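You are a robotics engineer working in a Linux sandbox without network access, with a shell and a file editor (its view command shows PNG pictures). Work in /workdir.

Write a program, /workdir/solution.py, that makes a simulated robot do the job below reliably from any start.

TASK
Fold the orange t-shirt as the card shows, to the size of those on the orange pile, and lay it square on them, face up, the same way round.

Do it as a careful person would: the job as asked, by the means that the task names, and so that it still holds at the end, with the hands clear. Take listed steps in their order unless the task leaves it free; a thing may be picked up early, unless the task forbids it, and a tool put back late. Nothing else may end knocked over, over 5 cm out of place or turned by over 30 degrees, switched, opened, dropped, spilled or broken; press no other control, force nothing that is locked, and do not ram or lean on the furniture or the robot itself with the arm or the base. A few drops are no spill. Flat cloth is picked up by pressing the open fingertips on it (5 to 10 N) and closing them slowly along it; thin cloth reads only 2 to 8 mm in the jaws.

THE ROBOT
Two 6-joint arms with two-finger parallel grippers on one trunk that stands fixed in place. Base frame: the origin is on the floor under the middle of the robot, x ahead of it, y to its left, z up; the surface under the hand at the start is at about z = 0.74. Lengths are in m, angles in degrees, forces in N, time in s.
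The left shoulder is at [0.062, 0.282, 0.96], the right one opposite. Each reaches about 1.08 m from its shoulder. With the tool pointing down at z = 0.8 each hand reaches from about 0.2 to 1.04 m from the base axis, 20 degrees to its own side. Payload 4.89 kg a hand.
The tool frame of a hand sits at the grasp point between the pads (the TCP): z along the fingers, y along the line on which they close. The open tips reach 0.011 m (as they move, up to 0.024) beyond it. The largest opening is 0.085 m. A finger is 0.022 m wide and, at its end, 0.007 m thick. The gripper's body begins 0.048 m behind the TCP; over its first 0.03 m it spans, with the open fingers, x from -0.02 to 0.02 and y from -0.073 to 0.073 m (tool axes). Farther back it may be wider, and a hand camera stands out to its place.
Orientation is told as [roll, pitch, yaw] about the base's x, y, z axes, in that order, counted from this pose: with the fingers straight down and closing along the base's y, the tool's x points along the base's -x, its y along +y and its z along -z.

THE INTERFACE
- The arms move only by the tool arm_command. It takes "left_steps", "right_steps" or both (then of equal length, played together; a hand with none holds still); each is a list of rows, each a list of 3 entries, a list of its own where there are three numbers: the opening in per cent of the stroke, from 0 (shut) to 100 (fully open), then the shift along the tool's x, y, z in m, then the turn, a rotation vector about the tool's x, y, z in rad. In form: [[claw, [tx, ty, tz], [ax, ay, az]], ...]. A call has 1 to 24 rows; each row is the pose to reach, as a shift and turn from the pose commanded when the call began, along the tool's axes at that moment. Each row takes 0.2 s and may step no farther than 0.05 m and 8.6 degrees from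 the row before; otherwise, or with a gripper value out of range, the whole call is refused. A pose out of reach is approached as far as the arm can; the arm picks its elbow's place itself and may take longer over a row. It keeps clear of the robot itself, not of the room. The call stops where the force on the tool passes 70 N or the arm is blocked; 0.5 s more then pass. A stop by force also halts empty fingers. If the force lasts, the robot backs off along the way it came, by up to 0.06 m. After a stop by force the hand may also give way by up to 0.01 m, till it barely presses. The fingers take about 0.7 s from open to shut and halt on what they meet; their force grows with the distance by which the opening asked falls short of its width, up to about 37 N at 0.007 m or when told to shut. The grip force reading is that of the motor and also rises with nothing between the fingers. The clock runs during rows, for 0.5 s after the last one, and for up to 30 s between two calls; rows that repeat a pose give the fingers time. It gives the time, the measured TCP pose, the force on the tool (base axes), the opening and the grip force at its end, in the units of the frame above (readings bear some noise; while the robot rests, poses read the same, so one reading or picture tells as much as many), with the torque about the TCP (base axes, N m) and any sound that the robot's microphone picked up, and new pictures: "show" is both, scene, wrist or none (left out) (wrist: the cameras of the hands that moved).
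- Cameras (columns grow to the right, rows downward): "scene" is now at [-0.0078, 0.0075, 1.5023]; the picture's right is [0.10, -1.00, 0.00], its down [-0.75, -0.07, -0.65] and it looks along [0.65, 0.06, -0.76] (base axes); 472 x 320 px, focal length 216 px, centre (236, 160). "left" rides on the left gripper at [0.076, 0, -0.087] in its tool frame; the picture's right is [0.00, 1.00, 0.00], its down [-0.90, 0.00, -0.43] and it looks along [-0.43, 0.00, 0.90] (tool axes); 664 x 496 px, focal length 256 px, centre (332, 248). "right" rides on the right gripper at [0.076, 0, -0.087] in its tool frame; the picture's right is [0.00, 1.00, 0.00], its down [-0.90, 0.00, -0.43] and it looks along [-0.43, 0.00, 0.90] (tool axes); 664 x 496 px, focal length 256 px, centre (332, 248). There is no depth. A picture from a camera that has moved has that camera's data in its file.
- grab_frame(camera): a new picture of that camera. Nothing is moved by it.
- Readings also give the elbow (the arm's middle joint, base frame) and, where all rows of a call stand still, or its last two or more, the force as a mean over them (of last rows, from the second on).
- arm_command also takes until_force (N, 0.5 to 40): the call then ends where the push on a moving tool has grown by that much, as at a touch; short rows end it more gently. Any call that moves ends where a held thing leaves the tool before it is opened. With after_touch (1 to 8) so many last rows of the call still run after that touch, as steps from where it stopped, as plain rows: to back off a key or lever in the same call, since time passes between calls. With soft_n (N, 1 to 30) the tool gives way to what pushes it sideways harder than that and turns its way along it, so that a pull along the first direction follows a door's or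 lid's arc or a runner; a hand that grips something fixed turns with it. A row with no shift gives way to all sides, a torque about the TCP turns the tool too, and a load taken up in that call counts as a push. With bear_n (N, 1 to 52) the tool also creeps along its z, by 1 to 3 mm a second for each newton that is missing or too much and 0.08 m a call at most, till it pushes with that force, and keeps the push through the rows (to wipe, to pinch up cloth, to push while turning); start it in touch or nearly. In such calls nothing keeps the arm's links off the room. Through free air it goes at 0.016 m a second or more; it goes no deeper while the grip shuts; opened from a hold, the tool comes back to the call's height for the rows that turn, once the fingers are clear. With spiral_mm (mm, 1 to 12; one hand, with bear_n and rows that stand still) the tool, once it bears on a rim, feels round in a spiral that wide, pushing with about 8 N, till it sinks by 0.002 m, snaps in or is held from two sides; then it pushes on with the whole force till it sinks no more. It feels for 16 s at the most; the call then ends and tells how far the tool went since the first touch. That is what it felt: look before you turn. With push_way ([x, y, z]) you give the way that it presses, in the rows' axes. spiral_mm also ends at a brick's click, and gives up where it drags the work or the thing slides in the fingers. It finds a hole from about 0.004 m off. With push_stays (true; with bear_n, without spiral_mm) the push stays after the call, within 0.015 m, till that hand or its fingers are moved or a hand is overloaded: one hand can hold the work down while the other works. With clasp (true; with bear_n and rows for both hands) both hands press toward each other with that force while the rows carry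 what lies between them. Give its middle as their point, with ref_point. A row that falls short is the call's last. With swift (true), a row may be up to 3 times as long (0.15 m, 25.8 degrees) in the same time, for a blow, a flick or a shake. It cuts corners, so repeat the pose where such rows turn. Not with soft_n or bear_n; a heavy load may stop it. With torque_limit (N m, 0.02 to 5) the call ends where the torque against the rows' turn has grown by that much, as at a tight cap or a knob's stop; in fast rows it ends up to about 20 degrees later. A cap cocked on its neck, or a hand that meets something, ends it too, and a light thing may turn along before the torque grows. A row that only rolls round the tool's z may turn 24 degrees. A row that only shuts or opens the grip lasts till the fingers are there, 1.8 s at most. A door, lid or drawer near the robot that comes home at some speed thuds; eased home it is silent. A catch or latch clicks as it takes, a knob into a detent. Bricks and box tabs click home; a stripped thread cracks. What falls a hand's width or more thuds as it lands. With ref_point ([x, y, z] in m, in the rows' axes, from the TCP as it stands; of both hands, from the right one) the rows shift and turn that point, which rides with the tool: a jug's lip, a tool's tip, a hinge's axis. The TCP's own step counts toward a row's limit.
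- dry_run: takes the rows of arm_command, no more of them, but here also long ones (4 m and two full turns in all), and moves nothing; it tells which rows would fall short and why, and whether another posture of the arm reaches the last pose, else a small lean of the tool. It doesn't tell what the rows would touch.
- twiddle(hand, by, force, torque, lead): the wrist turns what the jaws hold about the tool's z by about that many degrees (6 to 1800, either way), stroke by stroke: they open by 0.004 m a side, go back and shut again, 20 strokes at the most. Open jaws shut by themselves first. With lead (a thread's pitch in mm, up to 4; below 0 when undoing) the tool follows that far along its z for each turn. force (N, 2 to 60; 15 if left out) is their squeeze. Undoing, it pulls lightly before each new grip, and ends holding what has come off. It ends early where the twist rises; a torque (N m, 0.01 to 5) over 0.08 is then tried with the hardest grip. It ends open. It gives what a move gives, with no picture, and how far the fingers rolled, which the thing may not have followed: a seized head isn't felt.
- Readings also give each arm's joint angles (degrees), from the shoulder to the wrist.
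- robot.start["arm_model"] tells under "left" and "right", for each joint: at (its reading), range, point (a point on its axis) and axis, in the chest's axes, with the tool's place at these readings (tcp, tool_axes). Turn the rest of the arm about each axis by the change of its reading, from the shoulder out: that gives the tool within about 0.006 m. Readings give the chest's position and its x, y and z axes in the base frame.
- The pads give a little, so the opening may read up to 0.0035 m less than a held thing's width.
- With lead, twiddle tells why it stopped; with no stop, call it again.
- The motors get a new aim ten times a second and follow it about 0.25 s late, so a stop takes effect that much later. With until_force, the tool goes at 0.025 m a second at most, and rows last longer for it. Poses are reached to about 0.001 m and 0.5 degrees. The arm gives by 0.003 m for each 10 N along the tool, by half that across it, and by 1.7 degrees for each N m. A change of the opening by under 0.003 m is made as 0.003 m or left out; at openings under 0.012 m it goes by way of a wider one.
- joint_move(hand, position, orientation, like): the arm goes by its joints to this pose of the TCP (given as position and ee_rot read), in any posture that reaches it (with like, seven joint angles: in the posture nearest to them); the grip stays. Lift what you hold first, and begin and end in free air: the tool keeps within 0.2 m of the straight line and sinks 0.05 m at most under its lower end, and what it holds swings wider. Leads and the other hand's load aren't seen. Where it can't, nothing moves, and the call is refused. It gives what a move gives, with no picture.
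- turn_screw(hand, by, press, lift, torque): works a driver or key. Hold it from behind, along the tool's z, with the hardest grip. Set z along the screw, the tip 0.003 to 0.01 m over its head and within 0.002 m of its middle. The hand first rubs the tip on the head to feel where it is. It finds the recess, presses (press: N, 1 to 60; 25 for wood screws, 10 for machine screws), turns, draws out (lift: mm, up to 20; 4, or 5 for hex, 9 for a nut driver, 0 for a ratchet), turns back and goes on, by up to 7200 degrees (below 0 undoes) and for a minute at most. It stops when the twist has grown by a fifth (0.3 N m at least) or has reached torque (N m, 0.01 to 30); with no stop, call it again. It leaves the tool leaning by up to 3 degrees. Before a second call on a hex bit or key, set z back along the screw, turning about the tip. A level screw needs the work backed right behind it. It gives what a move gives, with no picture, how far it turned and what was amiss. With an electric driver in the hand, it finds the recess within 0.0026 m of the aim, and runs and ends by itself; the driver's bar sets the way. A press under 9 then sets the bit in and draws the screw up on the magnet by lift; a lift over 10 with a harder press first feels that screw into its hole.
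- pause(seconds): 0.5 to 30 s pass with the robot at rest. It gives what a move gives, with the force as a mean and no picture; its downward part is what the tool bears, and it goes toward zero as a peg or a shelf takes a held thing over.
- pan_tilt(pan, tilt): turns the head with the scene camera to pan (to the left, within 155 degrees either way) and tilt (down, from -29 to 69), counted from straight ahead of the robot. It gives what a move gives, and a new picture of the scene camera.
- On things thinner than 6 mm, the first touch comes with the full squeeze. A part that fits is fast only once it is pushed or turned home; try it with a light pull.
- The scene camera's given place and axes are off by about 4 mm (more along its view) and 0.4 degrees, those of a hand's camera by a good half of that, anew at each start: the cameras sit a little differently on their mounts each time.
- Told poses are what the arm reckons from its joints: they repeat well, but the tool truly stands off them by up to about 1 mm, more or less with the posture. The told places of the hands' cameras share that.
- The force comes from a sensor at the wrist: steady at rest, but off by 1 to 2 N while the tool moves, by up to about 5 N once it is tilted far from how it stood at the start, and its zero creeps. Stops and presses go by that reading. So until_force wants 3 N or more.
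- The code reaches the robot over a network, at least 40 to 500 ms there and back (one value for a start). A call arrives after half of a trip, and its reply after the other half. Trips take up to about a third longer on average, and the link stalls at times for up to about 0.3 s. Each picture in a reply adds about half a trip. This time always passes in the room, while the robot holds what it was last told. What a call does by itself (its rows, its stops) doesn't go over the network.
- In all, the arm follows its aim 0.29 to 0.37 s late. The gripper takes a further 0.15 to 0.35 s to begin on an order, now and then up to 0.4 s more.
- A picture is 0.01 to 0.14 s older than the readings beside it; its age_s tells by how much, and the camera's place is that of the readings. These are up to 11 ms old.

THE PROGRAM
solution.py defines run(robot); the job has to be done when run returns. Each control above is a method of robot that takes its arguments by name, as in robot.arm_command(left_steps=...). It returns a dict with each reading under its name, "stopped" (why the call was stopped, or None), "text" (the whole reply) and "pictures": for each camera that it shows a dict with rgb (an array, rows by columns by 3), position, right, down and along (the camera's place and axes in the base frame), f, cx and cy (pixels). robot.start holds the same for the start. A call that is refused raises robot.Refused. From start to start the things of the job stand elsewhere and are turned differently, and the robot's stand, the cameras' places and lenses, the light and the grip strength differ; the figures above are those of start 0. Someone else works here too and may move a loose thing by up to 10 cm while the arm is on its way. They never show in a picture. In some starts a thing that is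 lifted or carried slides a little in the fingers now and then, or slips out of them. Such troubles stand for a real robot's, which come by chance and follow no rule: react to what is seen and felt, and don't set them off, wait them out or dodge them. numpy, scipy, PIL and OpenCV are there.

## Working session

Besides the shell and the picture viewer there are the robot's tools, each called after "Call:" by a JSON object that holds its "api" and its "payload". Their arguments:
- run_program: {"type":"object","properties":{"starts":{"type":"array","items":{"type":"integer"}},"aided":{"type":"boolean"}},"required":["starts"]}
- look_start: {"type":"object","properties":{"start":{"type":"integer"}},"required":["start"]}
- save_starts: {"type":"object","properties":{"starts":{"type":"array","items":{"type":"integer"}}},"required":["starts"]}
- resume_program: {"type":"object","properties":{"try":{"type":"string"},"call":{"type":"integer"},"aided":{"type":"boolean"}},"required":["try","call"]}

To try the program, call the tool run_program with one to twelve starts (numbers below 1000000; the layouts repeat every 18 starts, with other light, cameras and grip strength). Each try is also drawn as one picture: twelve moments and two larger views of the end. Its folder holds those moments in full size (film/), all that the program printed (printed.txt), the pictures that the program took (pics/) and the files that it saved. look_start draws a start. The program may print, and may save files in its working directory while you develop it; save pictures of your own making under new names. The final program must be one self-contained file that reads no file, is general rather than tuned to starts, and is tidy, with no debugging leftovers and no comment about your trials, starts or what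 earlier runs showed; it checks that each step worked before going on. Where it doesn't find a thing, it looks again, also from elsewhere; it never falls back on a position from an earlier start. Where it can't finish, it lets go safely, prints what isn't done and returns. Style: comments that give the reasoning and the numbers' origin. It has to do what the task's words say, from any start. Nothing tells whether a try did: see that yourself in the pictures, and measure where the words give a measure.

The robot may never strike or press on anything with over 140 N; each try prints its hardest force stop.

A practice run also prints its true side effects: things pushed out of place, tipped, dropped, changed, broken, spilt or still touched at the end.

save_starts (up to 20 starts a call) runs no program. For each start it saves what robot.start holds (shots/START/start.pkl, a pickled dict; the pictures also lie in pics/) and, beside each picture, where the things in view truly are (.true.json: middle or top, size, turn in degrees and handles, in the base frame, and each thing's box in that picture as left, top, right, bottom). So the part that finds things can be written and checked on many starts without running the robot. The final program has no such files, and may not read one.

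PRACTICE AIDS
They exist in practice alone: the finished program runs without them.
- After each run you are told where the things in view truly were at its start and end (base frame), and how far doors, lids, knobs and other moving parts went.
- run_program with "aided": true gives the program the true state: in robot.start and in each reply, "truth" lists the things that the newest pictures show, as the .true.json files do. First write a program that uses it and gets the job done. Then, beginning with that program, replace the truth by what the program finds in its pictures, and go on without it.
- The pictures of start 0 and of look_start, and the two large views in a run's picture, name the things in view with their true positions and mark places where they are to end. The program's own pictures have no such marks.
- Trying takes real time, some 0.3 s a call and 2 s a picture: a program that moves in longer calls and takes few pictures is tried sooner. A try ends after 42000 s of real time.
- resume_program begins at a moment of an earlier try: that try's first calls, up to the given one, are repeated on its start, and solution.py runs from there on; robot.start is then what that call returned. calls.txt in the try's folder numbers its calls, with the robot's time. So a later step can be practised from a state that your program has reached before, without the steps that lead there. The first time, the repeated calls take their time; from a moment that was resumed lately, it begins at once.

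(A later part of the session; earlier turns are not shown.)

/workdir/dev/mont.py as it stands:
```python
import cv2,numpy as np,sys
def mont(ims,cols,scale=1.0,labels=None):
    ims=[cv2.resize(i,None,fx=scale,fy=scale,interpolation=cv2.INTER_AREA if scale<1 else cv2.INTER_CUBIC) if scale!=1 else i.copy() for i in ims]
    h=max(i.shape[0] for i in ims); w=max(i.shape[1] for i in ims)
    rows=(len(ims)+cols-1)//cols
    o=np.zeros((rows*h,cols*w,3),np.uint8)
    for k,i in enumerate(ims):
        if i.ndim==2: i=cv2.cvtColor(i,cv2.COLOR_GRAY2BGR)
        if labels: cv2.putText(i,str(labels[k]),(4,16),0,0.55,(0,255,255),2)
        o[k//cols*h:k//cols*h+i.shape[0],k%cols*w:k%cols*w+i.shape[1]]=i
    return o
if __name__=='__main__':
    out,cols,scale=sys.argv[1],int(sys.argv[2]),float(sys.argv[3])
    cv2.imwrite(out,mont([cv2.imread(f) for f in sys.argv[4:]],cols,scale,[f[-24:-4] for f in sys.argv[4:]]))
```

```bash
cd /workdir/dev; cat src/c_arms.py src/z_run.py
```

```text
# -------------------------------------------------------------------- arms

def stretch(hand, position, axes):
    """Distance from shoulder to wrist that this pose asks for; the arm has 0.817 m.

    The links are those of the robot's arm model: the first axis stands at
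    (0.06, +-0.42, 0.96), the wrist lies 0.134 m inward of the arm's plane, and its
    last two links are 0.100 and 0.242 m long.
    """
    wrist = position - 0.242 * axes[:, 2] - (0.06, 0.42 * SIDE[hand], 0.96)
    swing = np.arctan2(wrist[1], wrist[0]) + SIDE[hand] * np.arcsin(0.134 / np.hypot(*wrist[:2]))
    ahead = np.array([np.cos(swing), np.sin(swing), 0.0])
    joint = wrist - 0.100 * unit(np.cross(axes[:, 2], np.cross(Z, ahead)))
    return float(np.hypot(joint @ ahead, joint[2]))


def tips_at(point, axes, lift=0.0):
    """TCP for finger tips over this point, their lowest corner `lift` above the table."""
    corner = 0.011 * abs(axes[2, 0]) + 0.007 * abs(axes[2, 1])
    return flat(point, TABLE + lift + corner) - TIP * axes[:, 2]


def leaned(hand, point, axes, most=30):
    """These axes, leaned about the closing line just as far as the reach calls for.
    Leaning about that line keeps both finger tips at one height."""
    tries = [about(axes[:, 1], a) @ axes for a in sorted(range(-most, most + 1, 2), key=abs)]
    needs = [stretch(hand, tips_at(point, a, 0.03), a) for a in tries]
    return next((a for a, need in zip(tries, needs) if need < 0.803), tries[int(np.argmin(needs))])


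def reaching(hand, tips, axes):
    """These axes, turned away from the shoulder just as far as the reach calls for."""
    out = unit(flat(tips - (0.06, 0.42 * SIDE[hand], 0)))
    # The arm is longest with the fingers 21 degrees below level, turned a little inward.
    best = about(Z, -8 * SIDE[hand]) @ unit(out - 0.38 * Z)
    most = np.degrees(np.arccos(axes[:, 2] @ best))
    tries = [about(np.cross(axes[:, 2], best), a) @ axes for a in np.arange(0, most, 2)]
    return next((a for a in tries if stretch(hand, tips - TIP * a[:, 2], a) < 0.810), tries[-1])


def aloft(hand, position):
    """The point near this one from which a hand can cross the card and the pile.
    The right hand has to keep back and right while it is under the left arm's elbow."""
    x, y, z = position
    if hand == "right":
        return np.array([min(x, 0.70), min(y, -0.06), max(z, 0.94)])
    return np.array([min(x, 0.81), y, max(z, 0.90)])


def closing_along(direction, near_yaw):
    """Fingers down and closing along this direction, in the nearer of the two ways."""
    return down(near_yaw + wrap(heading(direction) - 90 - near_yaw, 180))


class Arms:
    """Moves the hands to poses given in the base frame, as (position, axes, opening)."""

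    def __init__(self, robot):
        self.robot, self.reply = robot, robot.start
        self.aim = {hand: (*self.pose(hand), 100.0) for hand in HANDS}
        self.pressed = set()

    def pose(self, hand):
        turn = Rotation.from_euler("xyz", self.reply[hand + "_ee_rot"], degrees=True)
        return np.array(self.reply[hand + "_position"]), turn.as_matrix() @ down()

    def width(self, hand):
        return self.reply[hand + "_grip_width"]

    def holds(self, hand, least=EMPTY):
        return self.aim[hand][2] == 0 and self.width(hand) > least

    def force(self, hand):
        return np.array(self.reply[hand + "_wrist_force"])

    def unloaded(self, hand):
        """The measured pose, less what a load bends the arm: 0.15 mm for each newton
        across the tool and twice that along it."""
        position, axes = self.pose(hand)
        force = self.force(hand)
        if np.linalg.norm(force) > 3:
            position = position - 0.00015 * (force + axes[:, 2] * (force @ axes[:, 2]))
        return position, axes

    def rows(self, hand, path):
        origin, base, _ = self.aim[hand]
        return [[float(opening), (base.T @ (position - origin)).tolist(),
                 Rotation.from_matrix(base.T @ axes).as_rotvec().tolist()]
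                for position, axes, opening in path]

    def plan(self, goals, step):
        """Cut the way through each hand's goals into rows within a row's limits.
        What a goal leaves out (or gives as None) stays as it is."""
        paths = {hand: [self.aim[hand]] for hand in goals}
        for stage in zip(*goals.values()):
            legs, count = {}, 1
            for hand, goal in zip(goals, stage):
                old = paths[hand][-1]
                new = [o if g is None else g for o, g in zip(old, (*goal, None, None, None))]
                shift = np.array(new[0]) - old[0]
                turn = Rotation.from_matrix(old[1].T @ new[1]).as_rotvec()
                legs[hand] = old, shift, turn, new[2] - old[2]
                count = max(count, np.linalg.norm(shift) / step, np.degrees(np.linalg.norm(turn)) / 8.0)
            count = int(np.ceil(count - 1e-6))
            for hand, (old, shift, turn, grip) in legs.items():
                paths[hand] += [(old[0] + shift * t, old[1] @ Rotation.from_rotvec(turn * t).as_matrix(),
                                 old[2] + grip * t) for t in np.arange(1, count + 1) / count]
        return {hand: path[1:] for hand, path in paths.items()}

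    def move(self, goals, step=0.045, **options):
        """Play the goals of one hand or both together. Tells whether they got there."""
        paths = self.plan(goals, step)
        for first in range(0, len(next(iter(paths.values()))), 24):
            parts = {hand: path[first:first + 24] for hand, path in paths.items()}
            self.reply = self.robot.arm_command(
                **{hand + "_steps": self.rows(hand, part) for hand, part in parts.items()}, **options)
            cut_short = bool(self.reply["stopped"]) or "out of reach" in self.reply["text"]
            worst = 0.0
            for hand, part in parts.items():
                position, axes, opening = part[-1]
                reached, turned = self.unloaded(hand)
                if "bear_n" in options:     # the tool sets its own depth
                    position = position + axes[:, 2] * ((reached - position) @ axes[:, 2])
                miss = np.linalg.norm(reached - position)
                # After a press the robot's aim is known only to some 5 mm, until the hand is free again.
                touching = "bear_n" in options or np.linalg.norm(self.force(hand)) > 4
                astray = cut_short or miss > 0.005 or hand in self.pressed and not touching
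                self.pressed = self.pressed | {hand} if touching else self.pressed - {hand}
                self.aim[hand] = (reached, turned, opening) if astray else (position, axes, opening)
                worst = max(worst, miss)
            if self.reply["stopped"] or worst > 0.015:
                return False
        return True

    def go(self, goals, step=0.045, **options):
        """The same for moves that have to arrive. What ran into something is not tried again."""
        if not self.move(goals, step, **options):
            stopped = self.reply["stopped"]
            if stopped and "left the tool" not in stopped:
                raise Trouble(stopped)
            raise Mishap("the cloth slipped from a hand" if stopped else "a hand could not reach")

    def set_opening(self, hands, opening):
        self.move({hand: [(None, None, opening)] for hand in hands})

    def raised(self, hand, by):
        return (self.aim[hand][0] + by * Z,)

    def picture(self, hand):
        return self.robot.grab_frame(camera=hand)["pictures"][hand]


def run(robot):
    job = Job(robot)
    try:
        job.do()
    except (Trouble, robot.Refused) as trouble:
        job.let_go()
        job.overview()
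        print(f"Not done: {', '.join(job.left_to_do)} ({trouble}).")
```

```bash
cd /workdir/dev; sed -n 1,380p src/d_job.py
```

```text
# ----------------------------------------------------------------- the job

# The shirt is spread with its collar toward the robot and its hem turned this far to the
# left. Then the right hand can take either cuff and the left one either corner of the hem
# without the arms crossing.
ASKEW = 21.0
BEND = 0.004        # the bend of a fold takes up this much cloth on either side of its line
TRIES = 4
VIEWPOINTS = ((0.64, 0.13), (0.60, 0.0), (0.68, 0.26))     # of the left hand, 0.47 over the table
P = dict(hem_mid=0.013, hem_open=42, hem_pitch=4, hem_inset=0.016, hem_more=0.008, bite_in=0.018, run_up=0.10, dip=0.045, swing_from=0.0, taper=0.003, narrow=0.001,
         lay_first=0.022, lay_last=0.040, lay_z=0.022, lay_pitch=20, pat=0.012, pat_open=70, cuff_in=0.014, cuff_open=24)


class Job:
    """`shirt` is the shirt's outline at the last look and `frame` its axes, with the origin
    at the collar; `pile` has its origin in the middle of the pile's near end."""

    def __init__(self, robot):
        self.arms = Arms(robot)
        self.pile = None
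        self.left_to_do = ["face down", "sides in", "hem to top", "turn over onto the pile"]

    def do(self):
        self.survey()
        self.repeat(self.lay_flat, self.is_flat)
        self.left_to_do.pop(0)
        self.repeat(lambda: self.side_in(-1), lambda: not self.parts_out(-1))
        self.repeat(lambda: self.side_in(1), lambda: not self.parts_out(1))
        self.left_to_do.pop(0)
        self.repeat(self.square_up, self.is_square)
        self.repeat(self.hem_to_top, self.is_halved)
        self.left_to_do.pop(0)
        self.repeat(self.take_pack)
        self.turn_onto_pile()
        self.pat()
        self.inspect()
        self.left_to_do.pop(0)

    def repeat(self, step, done=None):
        """Do a step until the next look shows it done; without `done`, until it has no mishap."""
        why = "the step did not come out right"
        for _ in range(TRIES):
            try:
                step()
                if done is None:
                    return
            except Mishap as mishap:
                why = str(mishap)
                print("note mishap", why)
                self.let_go()
            self.look()
            if done and done():
                return
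        raise Trouble(why)

    def let_go(self):
        """Lay what hangs from the hands down on the table, open them and lift them clear."""
        arms = self.arms
        if any(arms.holds(hand) and arms.aim[hand][0][2] > TABLE + 0.10 for hand in HANDS):
            middle, goals = np.mean([arms.aim[hand][0] for hand in HANDS], 0), {}
            for hand in HANDS:
                position, axes, _ = arms.aim[hand]
                upright = closing_along(axes[:, 1], heading(axes[:, 1]) - 90)
                y = position[1] - middle[1] + self.place.origin[1] + 0.05
                # Drawn toward the robot as it sinks, the cloth lies out instead of heaping up.
                goals[hand] = [(np.array([0.72, y, position[2]]), upright), (np.array([0.56, y, TABLE + 0.07]),)]
            arms.move(goals, step=0.035)
        arms.set_opening(HANDS, 45)
        arms.move({hand: [arms.raised(hand, 0.06)] for hand in HANDS}, step=0.03)

    # ---- looking

    def overview(self, viewpoint=VIEWPOINTS[0], right_y=-0.42):
        """Raise the left hand over the table and the right one over the pile."""
        arms = self.arms
        right_y = self.pile.at(0.12, 0)[1] if self.pile else right_y
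        goals = {"left": (flat(viewpoint, 1.21), about(Y, -3) @ down(), 100),
                 "right": (np.array([0.61, right_y, 1.10]), down(), 100)}
        # The last pose is given twice, so that the cameras have come to rest.
        arms.move({hand: [(aloft(hand, arms.aim[hand][0]),), goal, goal] for hand, goal in goals.items()})

    def cloth_on_table(self, pic, z):
        """Orange things on the table that are at least two thirds as large as a folded shirt."""
        return [outline for outline in orange_outlines(pic, z) if area(outline) > 0.035
                and outline[:, 0].min() < self.far - 0.05 and outline[:, 1].min() < self.left - 0.05]

    def find_shirt(self, pic):
        outlines = [outline for outline in self.cloth_on_table(pic, CLOTH)
                    if not self.pile or inside(outline, self.pile.at(0.12, 0))[0] < 0]
        if outlines:
            self.view, self.shirt = pic, resampled(max(outlines, key=area))
        return bool(outlines)

    def look(self, viewpoints=VIEWPOINTS, wanted=lambda shirt: True):
        for viewpoint in viewpoints:
            self.overview(viewpoint)
            if self.find_shirt(self.arms.picture("left")) and wanted(self.shirt):
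                return
        raise Trouble("the shirt is not to be seen, or not the part of it that is needed")

    def find_pile(self):
        """Measure the pile, which is the orange rectangle beside the shirt. From above, its
        outline is that of its rounded edges, at about 0.016 under its top."""
        for right_y in (None, -0.30, -0.52):
            if right_y:
                self.pile = None
                self.overview(right_y=right_y)
            for outline in self.cloth_on_table(self.arms.picture("right"), PILE_TOP - 0.016):
                frame, length, width = boxed(outline, 0)
                if (inside(self.shirt, outline.mean(0))[0] < -0.05 and max(length, width) < 0.28
                        and area(outline) > 0.85 * length * width):
                    self.pile, self.length, self.width = frame, length, width
                    self.pile_edge = frame.local(resampled(outline, 0.006))
                    return
        raise Trouble("the orange pile is not to be seen")

    def pile_left(self):
        return self.pile.at(*self.pile_edge.T)[:, 1].max()

    def survey(self):
        """Find table, card, shirt and pile, and choose the place to spread the shirt in."""
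        self.overview()
        pic = self.arms.picture("left")
        self.near, self.far, self.left = table_edges(pic)
        self.card = card_edge(pic, self.far)
        if not self.find_shirt(pic):
            self.look(VIEWPOINTS[1:])
        self.find_pile()
        # Lying askew, the shirt reaches 0.525 ahead of its collar, 0.215 to the right and 0.342
        # to the left. It has to clear the pile, and the hand at its hem has to clear the card.
        y = max(self.pile_left() + 0.232, self.card + 0.158, min(self.left - 0.338, 0.012))
        self.place = self.frame = Frame((self.far - 0.547, y), ASKEW)
        print("note survey", self.near, self.far, self.left, self.card, self.place.origin, self.pile.origin, self.length, self.width)

    def locate(self, edges, share=90, within=0.015):
        """Fit these edges of the flat shirt to its outline. Tells whether that share of them fit."""
        frame, miss = searched(edges, self.shirt, self.frame)
        print("note locate", len(edges), frame.origin, round(frame.angle, 1), np.percentile(miss, [50, share]), round(area(self.shirt), 4))
        if np.percentile(miss, share) > within:
            return False
        self.frame = frame
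        return True

    def is_face_up(self):
        """The print covers a hundredth of the rumpled front, or more; the back is plain."""
        return len(print_on(self.view, self.shirt, CLOTH)) * 0.004 ** 2 > 0.004 * area(self.shirt)

    # ---- handling cloth

    def approach(self, poses):
        """Bring the hands to these poses just over the shirt, and make sure from there
        that nobody has moved it since the last look."""
        arms = self.arms
        arms.go({hand: [(aloft(hand, pose[0]), *pose[1:]), pose] for hand, pose in poses.items()}, show="wrist")
        bare = (self.near, self.pile_left() + 0.01), (self.far - 0.01, self.left)
        shares = [agreement(arms.reply["pictures"][hand], self.shirt, pose[0][:2], bare) for hand, pose in poses.items()]
        print("note agree", np.round(shares, 3))
        if np.mean(shares) < 0.8:
            raise Mishap("the shirt has been moved")

    def press(self, hands, force):
        arms = self.arms
        for _ in range(8):
            arms.move({hand: [(), (), ()] for hand in hands}, bear_n=force)
            if all(arms.force(hand)[2] > 0.6 * force for hand in hands):
                return
        raise Mishap("the fingers did not meet the cloth")

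    def pinch(self, grips, opening, least=EMPTY, creep=0.005):
        """Press the open tips on the cloth at each hand's (point, axes, inward), shut them and
        lift a little. A hand that holds less than `least` tries again, `creep` farther inward."""
        arms = self.arms
        self.approach({hand: (tips_at(point, axes, 0.04), axes, opening) for hand, (point, axes, _) in grips.items()})
        for _ in range(3):
            arms.go({hand: [(tips_at(point, axes, 0.005),)] for hand, (point, axes, _) in grips.items()})
            self.press(grips, 7)
            arms.move({hand: [(None, None, 0)] for hand in grips}, bear_n=7)
            arms.move({hand: [arms.raised(hand, 0.014)] for hand in grips}, step=0.007)
            grips = {hand: (point + creep * inward, axes, inward) for hand, (point, axes, inward) in grips.items()
                     if not arms.holds(hand, least)}
            if not grips:
                return
            least = EMPTY
            print("note retry", list(grips))
            arms.set_opening(grips, opening)
            arms.go({hand: [(tips_at(point, axes, 0.035), axes)] for hand, (point, axes, _) in grips.items()})
        raise Mishap("the cloth could not be pinched up")

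    def fold(self, grips, lines, way, low, **pinching):
        """Carry the cloth from each hand's (point, axes) along `way`, in an arc over its line,
        and let it go `low` above the table at the point's mirror image."""
        arms, hinge, sweep = self.arms, np.cross(Z, flat(way)), 0.03
        self.pinch({hand: (point, leaning, way) for hand, (point, _, leaning) in grips.items()}, **pinching)
        starts, goals = {hand: arms.aim[hand] for hand in grips}, {}
        for hand, (point, upright, leaning) in grips.items():
            travel = 2 * ((lines[hand] - point) @ way - BEND)
            # The hand rolls with the cloth by 35 degrees, or as far as its reach allows,
            # so that the edge in the jaws falls forward and not back under the flap.
            rolled = [about(hinge, roll) @ about(flat(way), lean) @ upright
                      for roll in range(35, -1, -5) for lean in (0, 8, -8, 16, -16)]
            beyond = point + way * (travel + sweep)
            last = next((axes for axes in rolled if stretch(hand, tips_at(beyond, axes, 0.06), axes) < 0.803), leaning)
            turn = Rotation.from_matrix(last @ leaning.T).as_rotvec()
            goals[hand] = []
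            for t in np.linspace(0, 1, 9)[1:]:
                axes = Rotation.from_rotvec(turn * t).as_matrix() @ leaning
                # At three quarters of a half circle's height the flap stays slack and drags nothing along.
                height = 0.75 * travel / 2 * np.sin(np.pi * t) + low * t
                goals[hand].append((tips_at(point + way * travel * (1 - np.cos(np.pi * t)) / 2, axes, height), axes))
        if not arms.move(goals, step=0.03):
            # Cloth that slips out before the line falls back, and after it falls on: the other hand does the same.
            if np.mean([(arms.aim[hand][0][:2] - lines[hand]) @ way for hand in grips]) < 0:
                arms.move(dict((hand, [start]) for hand, start in starts.items()), step=0.03)
                raise Mishap("the cloth slipped from a hand")
            arms.go({hand: goal[-1:] for hand, goal in goals.items()}, step=0.03)
        arms.set_opening(grips, 35)
        # Leaving forward, the open fingers brush the edge flat.
        arms.move({hand: [(goal[-1][0] + flat(sweep * way),), (goal[-1][0] + flat((sweep + 0.01) * way, 0.04),)]
                   for hand, goal in goals.items()}, step=0.02)

    # ---- step 1: face down

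    def lay_flat(self):
        if self.is_face_up() or not self.locate(LOWER_BODY):
            self.face_down()
        else:
            self.spread()

    def is_flat(self):
        """Face down in its place, with hem, sides and shoulders where the flat shirt has them."""
        return (not self.is_face_up() and self.locate(BODY) and self.frame.is_near(self.place, 0.04, 8)
                and area(self.shirt) > 0.17)    # 0.183 in all, less a sleeve that is tucked under

    def face_down(self):
        """Lift the shirt by the tops of its sleeves, so that it hangs out, and lay it down toward
        the robot: hem first and farthest. What lay with its collar away is thereby turned over."""
        arms = self.arms
        if shoulder_lines(self.shirt) is None:
            self.look(VIEWPOINTS[1:], shoulder_lines)
        lines, grips = shoulder_lines(self.shirt), {}
        collar_away = lines[0][-1, 1] < lines[1][-1, 1]
        if collar_away != self.is_face_up():
            raise Trouble("the shirt lies so that the hands cannot turn it face down")
        for hand, line, turn in zip(HANDS[::-1] if collar_away else HANDS, lines, (-1, 1)):
            k = len(line) - 17      # 0.032 from the sleeve's tip, clear of its hem
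            along = unit(line[k + 8] - line[k - 16])
            inward = turn * np.array([-along[1], along[0]])
            point = line[k] + 0.006 * inward
            axes = closing_along(along, 20 * SIDE[hand])
            grips[hand] = point, leaned(hand, point, about(axes[:, 1], -16) @ axes), inward
        self.pinch(grips, 36)

        held = (0.146, 0.223)       # where the sleeves' tops come to lie as the shoulder line sags
        hang = HEM[0] - held[0] + 0.03
        # It is laid 0.07 nearer than its place: that drags the hem end smooth.
        self.frame = Frame((self.place.origin[0] - 0.07, min(self.place.origin[1] - 0.02, 0.03)), ASKEW)

        def holding(hand, along, height, pitch):
            axes = about(Z, ASKEW) @ about(Y, -pitch) @ down(15 * SIDE[hand])
            point = flat(self.frame.at(along, SIDE[hand] * held[1]), TABLE + height)
            axes = reaching(hand, point + 0.009 * axes[:, 2], axes)
            return point - 0.015 * axes[:, 2], axes

        # The finger tips stay short of the table's far edge, behind which a board stands.
        out = (self.far - 0.015 - self.frame.at(0, -held[1])[0]) / self.frame.u[0]
        arms.go({hand: [arms.raised(hand, 0.05), holding(hand, 0.32, 0.30, 35),
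                        holding(hand, out, hang + 0.065, 60), (), (), ()] for hand in HANDS})
        arms.go({hand: [holding(hand, out - 0.055, hang, 60), holding(hand, held[0] + 0.14, 0.15, 45),
                        holding(hand, held[0] + 0.03, 0.05, 35), holding(hand, held[0], 0.025, 30)]
                 for hand in HANDS}, step=0.035)
        arms.set_opening(HANDS, 40)
        arms.move({hand: [holding(hand, held[0] - 0.02, 0.07, 25), holding(hand, held[0], 0.14, 15)] for hand in HANDS})

    def spread(self):
        """The shoulders, which hung below the hands, now lie folded under. Lift the shirt by its
        hem until they are free, and draw it away from the robot into its place."""
        arms, now = self.arms, self.frame
        held, across, crease, top = HEM[0] - 0.011, 0.160, 0.142, 0.335
        spots = {hand: now.at(held, SIDE[hand] * across) for hand in HANDS}
        self.pinch({hand: (spot, leaned(hand, spot, down(now.angle)), -now.u) for hand, spot in spots.items()},
                   32, least=0.0015, creep=0.002)

        def holding(hand, frame, along, height, pitch=None):
            point = frame.at(along, SIDE[hand] * (across - 0.004))      # a little slack between the hands
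            axes = down(frame.angle)
            axes = leaned(hand, point, axes) if pitch is None else about(flat(frame.v), -pitch) @ axes
            return tips_at(point, axes, height), axes

        self.frame = self.place
        arms.go({hand: [holding(hand, now, held - 0.02, 0.06), holding(hand, now, crease + 0.20, 0.24, 25),
                        holding(hand, now, crease - 0.09, top, 25), (), (), ()] for hand in HANDS})
        arms.go({hand: [holding(hand, now, crease + 0.14, top - 0.05, 25), holding(hand, self.place, 0.36, 0.14, 28),
                        holding(hand, self.place, held - 0.04, 0.035), holding(hand, self.place, held, 0.010)]
                 for hand in HANDS}, step=0.03)
        arms.set_opening(HANDS, 40)
        arms.move({hand: [arms.raised(hand, 0.05)] for hand in HANDS}, step=0.025)

    # ---- step 2: sides in

    def parts_out(self, side):
        """Where each hand has to pinch what still lies out on this side (1: left, -1: right):
        the right hand the cuff, the left one the corner of the hem."""
        frame, spots = self.frame, {}
        edge = frame.local(self.shirt) * (1, side)
        out = edge[edge[:, 1] > self.width / 2 + 0.035]
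        print("note out", side, edge[edge[:, 0] < 0.3, 1].max(), edge[edge[:, 0] > 0.3, 1].max())
        sleeve = edge[(edge[:, 0] < 0.28) & (edge[:, 1] > 0.1)]
        if (out[:, 0] < 0.25).any():
            # Go in from the cuff's tip until there is cloth under the whole width of a finger.
            for across in np.arange(sleeve[:, 1].max() - P["cuff_in"], 0.12, -0.001):
                chord = sleeve[sleeve[:, 1] > across - 0.011, 0]
                if np.ptp(chord) > 0.044:
                    break
            spots["right"] = frame.at((chord.min() + chord.max()) / 2, side * across)
        corner = out[abs(out[:, 0] - (HEM[0] - 0.032)) < 0.015]
        if len(corner):
            spots["left"] = frame.at(HEM[0] - 0.032, side * (np.median(corner[:, 1]) - 0.014))
        return spots

    def side_in(self, side):
        """Fold one side over the back, along a line half the pile's width from the middle."""
        # The right side goes first; by the second try at the left one only the middle is as it was.
        if not self.locate(BODY[BODY[:, 1] > -0.09] if side > 0 else BODY, share=35):
            raise Trouble("the shirt no longer lies flat")
        self.find_pile()
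        frame, half = self.frame, self.width / 2 - P["narrow"]
        # The hem end is folded a little narrower, as it flares when it is carried to the top.
        lines = {"right": frame.at(0, side * half), "left": frame.at(0, side * (half - P["taper"]))}
        upright = down(frame.angle)
        grips = {hand: (spot, upright, leaned(hand, spot, upright)) for hand, spot in self.parts_out(side).items()}
        if grips:
            self.fold(grips, lines, -side * frame.v, 0.02, opening=P["cuff_open"])

    # ---- step 3: hem to top

    def strip(self):
        frame = strip_in(self.shirt, self.frame.angle)
        if frame is None:
            raise Trouble("the shirt no longer lies as a straight strip")
        self.frame = frame
        return frame

    def square_place(self):
        """Straight ahead, with the collar at the table's near edge: there both hands reach the hem."""
        return Frame((self.near - 0.006, max(0.0, self.pile_left() + 0.15, self.card + 0.18)), 0)

    def is_square(self):
        return self.strip().is_near(self.square_place(), 0.025, 5)

    def square_up(self):
        """Slide the strip there under both hands' finger tips, which grip better than the table does."""
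        arms, now, goal = self.arms, self.strip(), self.square_place()
        spots = {"right": (0.09, -0.06), "left": (0.37, -0.06)}

        def pose(hand, t, lift):
            frame = Frame(now.origin + t * (goal.origin - now.origin), now.angle + t * (goal.angle - now.angle))
            return tips_at(frame.at(*spots[hand]), down(frame.angle), lift), down(frame.angle), 30

        self.approach({hand: pose(hand, 0, 0.06) for hand in HANDS})
        arms.go({hand: [pose(hand, 0, 0.009)] for hand in HANDS})
        self.press(HANDS, 4)
        lifts = {hand: arms.aim[hand][0][2] - pose(hand, 0, 0)[0][2] for hand in HANDS}
        arms.move({hand: [pose(hand, t, lifts[hand]) for t in (1 / 3, 2 / 3, 1)] for hand in HANDS},
                  step=0.015, bear_n=4)
        arms.move({hand: [arms.raised(hand, 0.05)] for hand in HANDS}, step=0.025)

    def hem_to_top(self):
        """One finger stands on the table beyond the hem and pushes all four layers into the jaws."""
        strip, grips = self.strip(), {}
        edge = strip.local(self.shirt)
        for hand in HANDS:
            along, across = edge[:, 0], edge[:, 1] * SIDE[hand]
            corner = np.median(across[(abs(along - HEM[0] + 0.03) < 0.015) & (across > 0)]) - P["hem_inset"]
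            hem = along[(along > 0.35) & (abs(across - corner) < 0.011)].max()
            point = strip.at(hem - P["hem_mid"], SIDE[hand] * corner)
            # The hands lean apart, to keep their cameras clear of each other.
            upright, first = (about(flat(strip.u), -lean * SIDE[hand]) @ down(strip.angle - 90) for lean in (8, 4))
            leaning = about(flat(strip.v), P["hem_pitch"]) @ first
            grips[hand] = point, upright, reaching(hand, flat(point, TABLE + 0.04), leaning)
        # The jaws gather cloth and the leaving fingers draw it on, which brings the hem 0.016
```

```bash
cd /workdir/dev; sed -n 381,900p src/d_job.py
```

```text
        # past its mirror image. It is to end just short of the collar's peaks.
        line = strip.at(HEM[0] / 2 + P["hem_more"], 0)
        self.fold(grips, dict.fromkeys(HANDS, line), -strip.u, 0.03, opening=P["hem_open"], least=0.0015)

    def is_halved(self):
        """A full rectangle of the pile's size, give or take the loose edges that hang straight later."""
        _, length, width = boxed(self.shirt, self.frame.angle)
        print("note pack", length, width, area(self.shirt) / length / width)
        return (abs(length - self.length) < 0.045 and abs(width - self.width) < 0.04
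                and area(self.shirt) > 0.8 * length * width)

    # ---- step 4: turn over

    def take_pack(self):
        """Take the folded shirt by the corners of its last fold. With the hands tilted, the far
        finger scrapes along the table and under the fold, while the near one stays above it."""
        arms = self.arms
        if not self.is_halved():
            raise Trouble("the shirt has come unfolded")
        self.find_pile()
        outline = resampled(min(self.cloth_on_table(self.view, CLOTH + 0.006),
                                key=lambda o: np.linalg.norm(o.mean(0) - self.shirt.mean(0))))
        box = boxed(outline, self.frame.angle)[0]
        # The collar is hidden under the hem, so its place is kept unless the pack has been moved.
        frame = self.frame if box.is_near(self.frame, 0.025, 10) else box
        along, across = frame.local(outline).T
        nose = (along > 0.15) & (abs(across) < 0.08)
        length = np.polyfit(across[nose], along[nose], 1)[1]
        left, right = (np.median(across[(abs(along - length + 0.04) < 0.02) & (across * s > 0)]) for s in (1, -1))
        self.frame = Frame(frame.at(0, (left + right) / 2), frame.angle)
        self.folded, self.span = length, (left - right) / 2 - P["bite_in"]
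        print("note take", self.frame.origin, self.frame.angle, length, left - right)

        def pose(hand, along, lift, gap):
            """The pose that puts the far finger's tip there; open tips draw back by up to 0.013."""
            axes = self.pack_axes(hand, self.frame, -20)
            outward = axes[:, 1] * np.sign(axes[:2, 1] @ self.frame.u)
            finger = tips_at(self.frame.at(along, SIDE[hand] * self.span), axes, lift)
            return finger - gap / 2 * outward + 0.013 * (gap / STROKE) ** 2 * axes[:, 2], axes, 100 * gap / STROKE

        first, last, gap = length + 0.006, length - 0.028, 0.052
        self.approach({hand: pose(hand, first, 0.04, gap) for hand in HANDS})
        arms.go({hand: [pose(hand, first, 0.001, gap)] for hand in HANDS})
        arms.go({hand: [()] for hand in HANDS})
        for parts in ((0.12, 0.24, 0.36, 0.48, 0.6, 0.72), (1,)):
            arms.move({hand: [pose(hand, first + t * (last - first), 0.003 * t * t - 0.001, gap * (1 - t))
                              for t in parts] for hand in HANDS})
        arms.move({hand: [arms.raised(hand, 0.02)] for hand in HANDS}, step=0.01)
        # All eight layers read 0.007; with half of them the pack would fall open.
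        if not all(arms.holds(hand, 0.0045) for hand in HANDS):
            raise Mishap("the hands did not get all of the fold")

    @staticmethod
    def pack_axes(hand, frame, pitch, splay=6):
        """Closing along the shirt, with the cameras outward and the hands leaning apart."""
        return about(Z, frame.angle) @ about(Y, -pitch) @ about(X, -SIDE[hand] * splay) @ down(-90 * SIDE[hand])

    def follow_pile(self):
        """Past the hanging shirt the right camera sees the pile's near and right edges.
        If they fit well at another place, somebody has moved the pile."""
        edge = self.pile_edge
        edge = edge[(edge[:, 0] < 0.02) & (edge[:, 1] < self.width / 2 - 0.04)
                    | (edge[:, 0] < 0.18) & (edge[:, 1] < 0.02 - self.width / 2)]
        outlines = self.cloth_on_table(self.arms.picture("right"), PILE_TOP - 0.016)
        if outlines:
            frame, miss = searched(edge, np.vstack([resampled(outline) for outline in outlines]), self.pile)
            print("note follow", self.pile.local(frame.origin), frame.angle - self.pile.angle, miss.mean())
            if miss.mean() < 0.0025 and not frame.is_near(self.pile, 0.018, 8):
                self.pile = frame

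    def turn_onto_pile(self):
        """Let the pack hang from its fold, set its collar end on the pile's far end and lay the
        rest down toward the robot. So it turns over, and its collar lies where the pile's do."""
        arms, hang = self.arms, PILE_TOP + self.folded - 0.008

        def holding(hand, frame, along, z, pitch):
            point = flat(frame.at(along, SIDE[hand] * self.span), z)
            # Over the pile the left arm reaches across the right one and needs more room.
            axes = self.pack_axes(hand, frame, pitch, 12 if frame is self.pile and hand == "left" else 6)
            axes = reaching(hand, point, axes)
            return point - TIP * axes[:, 2], axes

        def over_pile(*poses):
            return {hand: [holding(hand, self.pile, *pose) for pose in poses] for hand in HANDS}

        def farthest():
            """How far along the pile the hands go: just past its end, if the left one reaches."""
            return next((along for along in np.arange(self.length + P["lay_first"], 0.1, -0.004)
                         if stretch("left", *holding("left", self.pile, along, hang + 0.02, 35)) < 0.8125), 0.1)

        arms.go({hand: [holding(hand, self.frame, self.folded - 0.035, TABLE + 0.06, -20),
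                        holding(hand, self.frame, 0.14, TABLE + 0.19, 0),
                        holding(hand, self.frame, 0.10, hang + 0.04, 15)] for hand in HANDS}, step=0.03)
        arms.go(over_pile((farthest() - 0.08, hang + 0.04, 30)), step=0.03)
        self.follow_pile()
        first = farthest()
        # The jaws hold the cloth this far inside the fold, which is to end over the pile's near edge.
        last = (self.length - self.folded) / 2 + P["lay_last"]
        print("note lay", first, last)
        drop = hang - PILE_TOP
        lay = ((last - 0.012 + 0.55 * drop, PILE_TOP + 0.62 * drop, 30),
               (last - 0.012 + 0.2 * drop, PILE_TOP + 0.28 * drop, P["lay_pitch"]), (last, PILE_TOP + P["lay_z"], P["lay_pitch"]))
        if first > self.length + P["swing_from"]:
            arms.go(over_pile(*[(first, hang + 0.03, 35)] * 3), step=0.02)
            arms.go(over_pile((first, hang, 35), *lay), step=0.02)
        else:
            # The far end is out of reach. A quick move of 0.1 swings the collar out ahead of the
            # hands, as on a pendulum, and they dip to set it down at the end of its swing.
            ends = {hand: holding(hand, self.pile, first, hang + 0.025, 35) for hand in HANDS}
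            run_up = flat(P["run_up"] * self.pile.u)
            arms.go({hand: [(end - run_up, axes)] for hand, (end, axes) in ends.items()}, step=0.02)
            arms.robot.pause(seconds=1.5)
            arms.go({hand: [(end - run_up / 2,), (end,), (end - P["dip"] * Z,)] for hand, (end, _) in ends.items()},
                    step=0.14, swift=True)
            arms.go(over_pile(*lay), step=0.02)
        arms.set_opening(HANDS, 45)
        # The lower fingers lie under the fold: they are drawn out before they rise.
        arms.move({hand: [(arms.aim[hand][0] - flat(0.035 * self.pile.u, -0.01),),
                          (arms.aim[hand][0] - flat(0.045 * self.pile.u, -0.08),)] for hand in HANDS}, step=0.02)

    def pat(self):
        """Press the air out of the folds with light touches of the open finger tips."""
        arms, axes = self.arms, down(self.pile.angle + 90)
        self.overview()
        short = 0.013 * (P["pat_open"] / 100) ** 2       # by so much the open tips draw back

        def pose(spot, height):
            return tips_at(self.pile.at(*spot), axes, PILE_TOP - TABLE + height - short), axes, P["pat_open"]

        rise = []
        for spot in ((0.06, 0.075), (0.06, 0), (0.06, -0.075), (0.18, -0.075), (0.18, 0), (0.18, 0.075)):
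            arms.go({"right": [*rise, pose(spot, 0.06), pose(spot, 0.04)]})
            arms.move({"right": [pose(spot, P["pat"])]}, until_force=4)
            rise = [pose(spot, 0.06)]
        arms.go({"right": rise})

    def inspect(self):
        """The pile's outline must hardly have grown, and the print on top must lie toward its near end."""
        self.overview()
        pic, z = self.arms.picture("right"), PILE_TOP + 0.01
        tops = [outline for outline in self.cloth_on_table(pic, z) if inside(outline, self.pile.at(0.12, 0))[0] > 0]
        if not tops:
            raise Trouble("the pile is not to be seen")
        edge = self.pile.local(tops[0]) - (self.length / 2, 0)
        over = (abs(edge) - (self.length / 2, self.width / 2)).max()
        ink = print_on(pic, tops[0], z)
        print("note inspect", edge.min(0), edge.max(0), over, len(ink), self.pile.local(ink.mean(0)))
        if over > 0.025:
            raise Trouble(f"the shirt lies on the pile, but stands {1000 * over:.0f} mm over its edge")
        if len(ink) < 100 or self.pile.local(ink.mean(0))[0] > self.length / 2:
            raise Trouble("the shirt lies on the pile, but its print does not show as the pile's did")
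```

```bash
cd /workdir/dev; cat lg.py | head -40; python lg.py 029 variant,lay,survey,inspect 2>&1 | cut -c1-220; cat ster.py; cat fin.py; ls /workdir; ls /workdir/runs | tail -15
```

```text
"""compact view of pinches etc: lg.py run words [starts]"""
import sys,re,glob
words=sys.argv[2].split(',')
for R in sorted(glob.glob('/workdir/runs/%s_start*'%sys.argv[1]),key=lambda s:int(s.split('start')[-1])):
    if len(sys.argv)>3 and R.split('start')[-1] not in sys.argv[3:]: continue
    out=[]; prev=False
    for l in open(R+'/log.txt'):
        if l.startswith('#'):
            w=re.findall(r' w([\d.]+)',l)
            if prev and 'pinch' in words: out.append('(%s)'%('/'.join('%.1f'%(1000*float(x)) for x in w)))
            prev="'bear_n': 7" in l and ' n1 ' in l
            last=l.split()[:4]
        elif '>>' in l and 'as was asked' not in l: out.append(last[0]+' >>'+l.strip()[3:110])
        elif l.startswith('   truth') and 'z' in words:
            t=re.search(r"'top_z': ([\d.]+)",l).group(1)
            if not out or out[-1]!='z'+t: out.append('z'+t)
        elif l.startswith('note') and l.split()[1] in words+['retry','mishap']: out.append('['+re.sub(r' +',' ',re.sub(r'(\.\d{3})\d+',r'\1',l.strip()[5:]))+']')
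        elif re.match(r'\w*(Error|Trouble|Mishap)|.*\.(Trouble|Mishap)',l): out.append(l.strip())
    print(R.split('start')[-1],last[3],'s:',' '.join(out))
91 6633 s: [variant {}] [survey 0.431 0.993 0.349 -0.324 [0.446 0.011] [ 0.499 -0.486] 0.239 0.215] [lay 0.257 0.032] [inspect [-0.131 -0.109] [0.122 0.118] 0.011 282 [0.087 0.000]]
92 6494 s: [variant {'lay_first': 0.032}] [survey 0.431 0.991 0.347 -0.340 [0.444 0.009] [ 0.482 -0.497] 0.235 0.210] [lay 0.267 0.032] [inspect [-0.126 -0.108] [0.110 0.107] 0.008 401 [ 0.065 -0.002]]
93 6327 s: [variant {'lay_first': 0.032}] [survey 0.437 0.997 0.397 -0.308 [0.45 0.012] [ 0.460 -0.384 ] 0.242 0.219] [lay 0.274 0.033] [inspect [-0.124 -0.119] [0.130 0.113] 0.009 380 [0.091 0.002]]
95 6613 s: [variant {'lay_first': 0.032}] [survey 0.433 0.995 0.395 -0.305 [0.448 0.012] [ 0.471 -0.374] 0.237 0.215] [lay 0.269 0.031] [inspect [-0.122 -0.107] [0.124 0.113] 0.006 375 [0.086 0.004 ]]
96 6084 s: [variant {'bite_in': 0.024}] [survey 0.433 0.997 0.401 -0.235 [0.45 0.012] [ 0.469 -0.446] 0.238 0.214] [lay 0.260 0.033] [inspect [-0.121 -0.109] [0.124 0.113] 0.006 428 [ 0.093 -0.001]]
97 7182 s: [variant {}] [survey 0.421 0.991 0.301 -0.329 [ 0.444 -0.037] [ 0.510 -0.557] 0.238 0.215] [lay 0.200 0.037] [inspect [-0.132 -0.113] [0.105 0.101] 0.013 304 [ 0.068 -0.002]]
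98 6702 s: [variant {'bite_in': 0.024}] [survey 0.433 0.993 0.393 -0.289 [0.446 0.012] [ 0.473 -0.382] 0.235 0.213] [lay 0.257 0.032] [inspect [-0.117 -0.102] [0.126 0.105] 0.008 330 [0.087 0.003]]
101 6861 s: [variant {'bite_in': 0.024}] [survey 0.427 0.993 0.397 -0.282 [0.446 0.012] [ 0.509 -0.375] 0.238 0.216] [lay 0.260 0.034] [inspect [-0.126 -0.100] [0.118 0.117] 0.010 302 [0.084 0.011]]
109 6374 s: [variant {'swing_from': 0.02, 'run_up': 0.07}] [survey 0.431 0.997 0.351 -0.328 [0.45 0.012] [ 0.507 -0.488] 0.239 0.214] [lay 0.244 0.034] [inspect [-0.119 -0.122] [0.126 0.108] 0.014 384 [ 0.078 -0.006]]
115 5963 s: [variant {'dip': 0.065}] [survey 0.431 0.995 0.297 -0.325 [ 0.448 -0.041] [ 0.507 -0.556] 0.237 0.213] [lay 0.207 0.032] [inspect [-0.125 -0.117] [0.127 0.121] 0.014 347 [0.086 0.005]]
133 6863 s: [variant {'run_up': 0.13, 'dip': 0.065}] [survey 0.429 0.989 0.295 -0.327 [ 0.442 -0.043] [ 0.509 -0.550] 0.239 0.215] [retry ['right', 'left']] [lay 0.209 0.034] [inspect [-0.121 -0.101] [0.124 0.127] 0.019 
151 5884 s: [variant {'run_up': 0.07, 'dip': 0.055}] [survey 0.435 0.995 0.295 -0.322 [ 0.448 -0.043] [ 0.507 -0.552] 0.237 0.214] [lay 0.203 0.031] [inspect [-0.131 -0.104] [0.126 0.121] 0.013 287 [0.096 0.014]]
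"""ster.py run_glob which(0/1): height maps over the pile from stereo triples; prints edges in the pile's true frame"""
import sys,glob,cv2,json,numpy as np,re,ast
from viz import load,project
from mont import mont
from mock import things
np.set_printoptions(precision=3,suppress=True,linewidth=200)
def frame(n):
    t=things(n%18)['folded orange t-shirttop']; c=np.array(t['centre'][:2]); a=np.radians(t['yaw']+90)
    return c,np.array([np.cos(a),np.sin(a)]),np.array([-np.sin(a),np.cos(a)])
def sweep(pics,c,u,v,res=0.001):
    A,B=np.meshgrid(np.arange(0.17,-0.17,-res),np.arange(0.15,-0.15,-res),indexing='ij'); XY=c+A[...,None]*u+B[...,None]*v
    zs=np.arange(0.776,0.835,0.001); cost=[]; cols=[]
    G=[cv2.GaussianBlur(np.float32(p['rgb']).mean(-1),(0,0),0.6) for p in pics]
    for z in zs:
        P=np.dstack([XY,np.full_like(A,z)]); I=[]
        for p,g in zip(pics,G):
            x,y=project(p,P); i=cv2.remap(g,x.astype('f4'),y.astype('f4'),cv2.INTER_CUBIC); i=i-cv2.GaussianBlur(i,(0,0),5); I.append(i/np.sqrt(cv2.GaussianBlur(i*i,(0,0),5)+1))
        cost.append(cv2.GaussianBlur(np.var(I,0),(0,0),5))
    H=zs[np.argmin(cost,0)]; H=cv2.medianBlur(np.float32(H),5)
    x,y=project(pics[1],np.dstack([XY,np.full_like(A,0.795)])); rgb=cv2.remap(pics[1]['rgb'],x.astype('f4'),y.astype('f4'),cv2.INTER_CUBIC)
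    return H,rgb
if __name__=='__main__':
    ims=[];lab=[]
    for R in sorted(glob.glob('/workdir/runs/%s'%sys.argv[1]),key=lambda s:int(s.split('start')[-1])):
        n=int(R.split('start')[-1]); f=[load(x) for x in sorted(glob.glob(R+'/pics/*right.png'))[-6:]]; f=[p for p in f if 1.03<p['position'][2]<1.1]
        if len(f)<3: continue
        c,u,v=frame(n); k=int(sys.argv[2])*3; H,rgb=sweep(f[k:k+3],c,u,v)
        r=np.float32(rgb); m=((r[...,0]-r[...,2])/np.maximum(r[...,0],60)>0.42).astype('u1'); cs,_=cv2.findContours(m,0,1); m=cv2.drawContours(m*0,[max(cs,key=cv2.contourArea)],0,1,-1)
        rows,cols=np.nonzero(m); inner=cv2.erode(m,np.ones((15,15)))>0
        print(n,'far %.3f near %.3f left %.3f right %.3f'%(0.17-rows.min()/1e3,0.17-rows.max()/1e3,0.15-cols.min()/1e3,0.15-cols.max()/1e3),'h pct',np.percentile(H[inner],[10,50,90,99])-0.781)
        col=cv2.applyColorMap(np.uint8(np.clip((H-0.781)/0.045,0,1)*255),cv2.COLORMAP_JET); col[m==0]=0
        o=np.ascontiguousarray(rgb[...,::-1])
        for im in (o,col): cv2.rectangle(im,(150-107,170-122),(150+107,170+122),(255,200,100),1)
        ims.append(np.hstack([o,col]) if len(sys.argv)<4 else o); lab.append(n)
    cv2.imwrite('/workdir/dev/out/a.png',mont(ims,3 if len(sys.argv)<4 else 4,0.9 if len(sys.argv)<4 else 1.2,lab))
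"""fin.py run_glob [cols] [scale]: last right picture, rectified round the pile, with the pile's true box"""
import sys,glob,cv2,json,re,numpy as np
from viz import load,ortho
from mont import mont
from mock import things,rect
ims=[];lab=[]
for R in sorted(glob.glob('/workdir/runs/%s'%sys.argv[1]),key=lambda s:(s.split('_start')[0],int(s.split('start')[-1]))):
    f=sorted(glob.glob(R+'/pics/*.png'))[-1]
    if 'right' not in f: continue
    n=int(R.split('start')[-1]); t=things(n%18)['folded orange t-shirttop']; c=t['centre']
    x=(c[0]-0.18,c[0]+0.19); y=(c[1]-0.17,c[1]+0.17)
    o=ortho(load(f),z=0.795,x=x,y=y,res=0.0008,grid=False)
    b=rect(c,t['yaw']+90,0.244,0.215); cv2.polylines(o,[np.int32(np.c_[(y[1]-b[:,1])/0.0008,(x[1]-b[:,0])/0.0008])],True,(255,120,0),1,cv2.LINE_AA)
    ims.append(o); lab.append(R.split('/')[-1].replace('_start',':'))
cv2.imwrite('/workdir/dev/out/a.png',mont(ims,int(sys.argv[2]) if len(sys.argv)>2 else 4,float(sys.argv[3]) if len(sys.argv)>3 else 0.9,lab))
dev
pics
runs
shots
solution.py
start0
027_start79
027_start81
027_start82
029_start101
029_start109
029_start115
029_start133
029_start151
029_start91
029_start92
029_start93
029_start95
029_start96
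029_start97
029_start98
```

```bash
cd /workdir/dev; cat harness.py; cat e5.py; cat m2.py; wc -l mock.py
```

```text
# ======================= development harness =======================
import time as _time, builtins as _b
_LOG=open('log.txt','w')
def print(*a,**k): _b.print(*a,file=_LOG,**k); _LOG.flush()
np.set_printoptions(precision=4, suppress=True, linewidth=170)
class Spy:
    def __init__(s, robot):
        s.r=robot; s.start=robot.start; s.Refused=robot.Refused; s.t0=_time.time(); s.cams=(); s.n=0
        if robot.start['time']>0: s.start=robot.pause(seconds=0.5)
    def truth(s,r):
        for t in r.get('truth') or []:
            if t['name']=='orange t-shirt': print('   truth',{k:v for k,v in t.items() if k not in('name','box')})
    def arm_command(s, **kw):
        r=s.r.arm_command(**kw); s.n+=1
        hs=[h for h in HANDS if h+'_steps' in kw]
        print('#%d t%.1f real %.0f n%d %s'%(s.n,r['time'],_time.time()-s.t0,len(kw[hs[0]+'_steps']),{k:v for k,v in kw.items() if 'steps' not in k} or ''),
              *['| %s %s %s F%s w%.4f g%.0f'%(h[0],r[h+'_position'],r[h+'_ee_rot'],r[h+'_wrist_force'],r[h+'_grip_width'],r[h+'_finger_force']) for h in hs])
        extra=[l[:300] for l in r['text'].split('\n') if any(w in l for w in ('short','stopped','sound','heard','left the','slip','slid'))]
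        if extra or r['stopped']: print('      >>',r['stopped'],extra)
        if s.cams and min(r[h+'_position'][2] for h in hs)<1.09 or s.cams and r[hs[0]+'_grip_width']<0.02:
            for c in s.cams:
                if c=='scene' or c in hs: s.r.grab_frame(camera=c); s.n+=1
        return r
    def grab_frame(s, **kw):
        r=s.r.grab_frame(**kw); s.n+=1
        if r['pictures'][kw['camera']]['position'][2]>1.05: s.truth(r)
        return r
    def __getattr__(s,k):
        s.n+=1
        return getattr(s.r,k)
def begin(robot, cams=(), **known):
    spy=Spy(robot); spy.cams=cams; job=Job(spy)
    for h in HANDS:
        w=spy.start[h+'_grip_width']; job.arms.aim[h]=(*job.arms.unloaded(h), 0 if w<0.025 else min(100,w/0.0853*100))
    job.__dict__.update(known)
    return job
V=[([0.5967, 0.077, 1.059, 0.6591, -0.3923, 0.9951], {}), ([0.6903, 0.1909, 0.9954, 0.5722, -0.4194, 1.0165], {'dip': 0.065}), ([0.5407, 0.1465, 0.9977, 0.5623, -0.4311, 1.0609], {'run_up': 0.13, 'dip': 0.065}), ([0.5396, 0.1512, 1.0467, 0.5535, -0.3268, 1.083], {'run_up': 0.07, 'dip': 0.055}), ([0.6617, 0.1883, 0.9892, 0.5863, -0.3475, 1.0217], {}), ([0.5261, 0.1934, 1.0467, 0.6769, -0.3678, 1.0571], {'swing_from': 0.02, 'run_up': 0.07}), ([0.5364, 0.1627, 1.0622, 0.6743, -0.3863, 1.0357], {'lay_first': 0.032}), ([0.5276, 0.1895, 1.0865, 0.6437, -0.3351, 1.0837], {'lay_first': 0.032}), ([0.5994, 0.2793, 0.9827, 0.645, -0.3116, 0.9981], {'lay_first': 0.032}), ([0.5693, 0.2482, 1.0695, 0.5442, -0.3085, 1.0177], {'bite_in': 0.024}), ([0.6586, 0.2647, 1.0384, 0.6542, -0.3163, 1.084], {'bite_in': 0.024}), ([0.5261, 0.1914, 1.0654, 0.5815, -0.3151, 1.018], {'bite_in': 0.024})]
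def stereo(job):
    a=job.arms; c=job.pile.at(0.11,0)
    for dy in (-0.07,0,0.07):
        a.go({'right':[(np.array([c[0]+0.0,c[1]+dy,0.99]),about(Y,-8)@down(),100),()]})
        r=a.robot.r.grab_frame(camera='right'); a.robot.n+=1
    a.robot.truth(r)
_pat,_cmd=Job.pat,Spy.arm_command
def pat(self):
    _pat(self); stereo(self)
def cmd(s,**kw):
    if kw.get('swift'): kw['show']='both'
    return _cmd(s,**kw)
Job.pat,Spy.arm_command=pat,cmd
def run(robot):
    for key,v in V:
        if np.linalg.norm(np.subtract(key,list(robot.start['left_position'])+list(robot.start['right_position'])))<0.005: P.update(v); print('note variant',v)
    job=begin(robot)
    try:
        job.do()
    except Exception as e:
        import traceback; print(traceback.format_exc()); _b.print('ERR',repr(e))
from mock import *
import glob,sys
exec(''.join(open(f).read() for f in sorted(glob.glob('src/*.py'))+['harness.py',sys.argv[1]]))
import io,contextlib,builtins
T=np.array([PEAK,SEAM,SLEEVE_TIP,(0.21,0.217),(0.2,0.178),HEM]); T=np.vstack([T,T[::-1]*(1,-1),[[0.016,0]]])
def hook(name,after):
    old=getattr(Job,name)
    def new(self,*a,**k):
        r=old(self,*a,**k); after(self,*a); m.report('  %d %s'%(i,name)); return r
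    setattr(Job,name,new)
def st(f,pts): m.f=f; m.pts=pts; m.shirt=f.at(*pts.T); m.ink=False
def cut(j,side):
    p=m.pts.copy(); p[p[:,1]*side>0.102,1]=0.102*side; st(m.f,p)
hook('face_down',lambda j: st(j.frame,np.c_[np.maximum(T[:,0],0.14),T[:,1]])); hook('spread',lambda j: st(j.frame,T)); hook('side_in',cut)
hook('square_up',lambda j: st(j.square_place(),m.pts)); hook('hem_to_top',lambda j: st(m.f,np.array([[0,.105],[.24,.105],[.24,-.105],[0,-.105]])))
hook('take_pack',lambda j: None); hook('turn_onto_pile',lambda j: None); hook('pat',lambda j: None)
_rep=Mock.report
def rep(s,tag):
    with contextlib.redirect_stdout(io.StringIO()) as o: _rep(s,tag)
    if o.getvalue().strip()!=tag.strip(): builtins.print(o.getvalue(),end='')
Mock.report=rep
P0=dict(P) if 'P' in globals() else None
for i in map(int,sys.argv[2:]):
    if P0: P.update(P0)
    m=Mock(i); run(m); m.report('  %d end'%i)
98 mock.py
```

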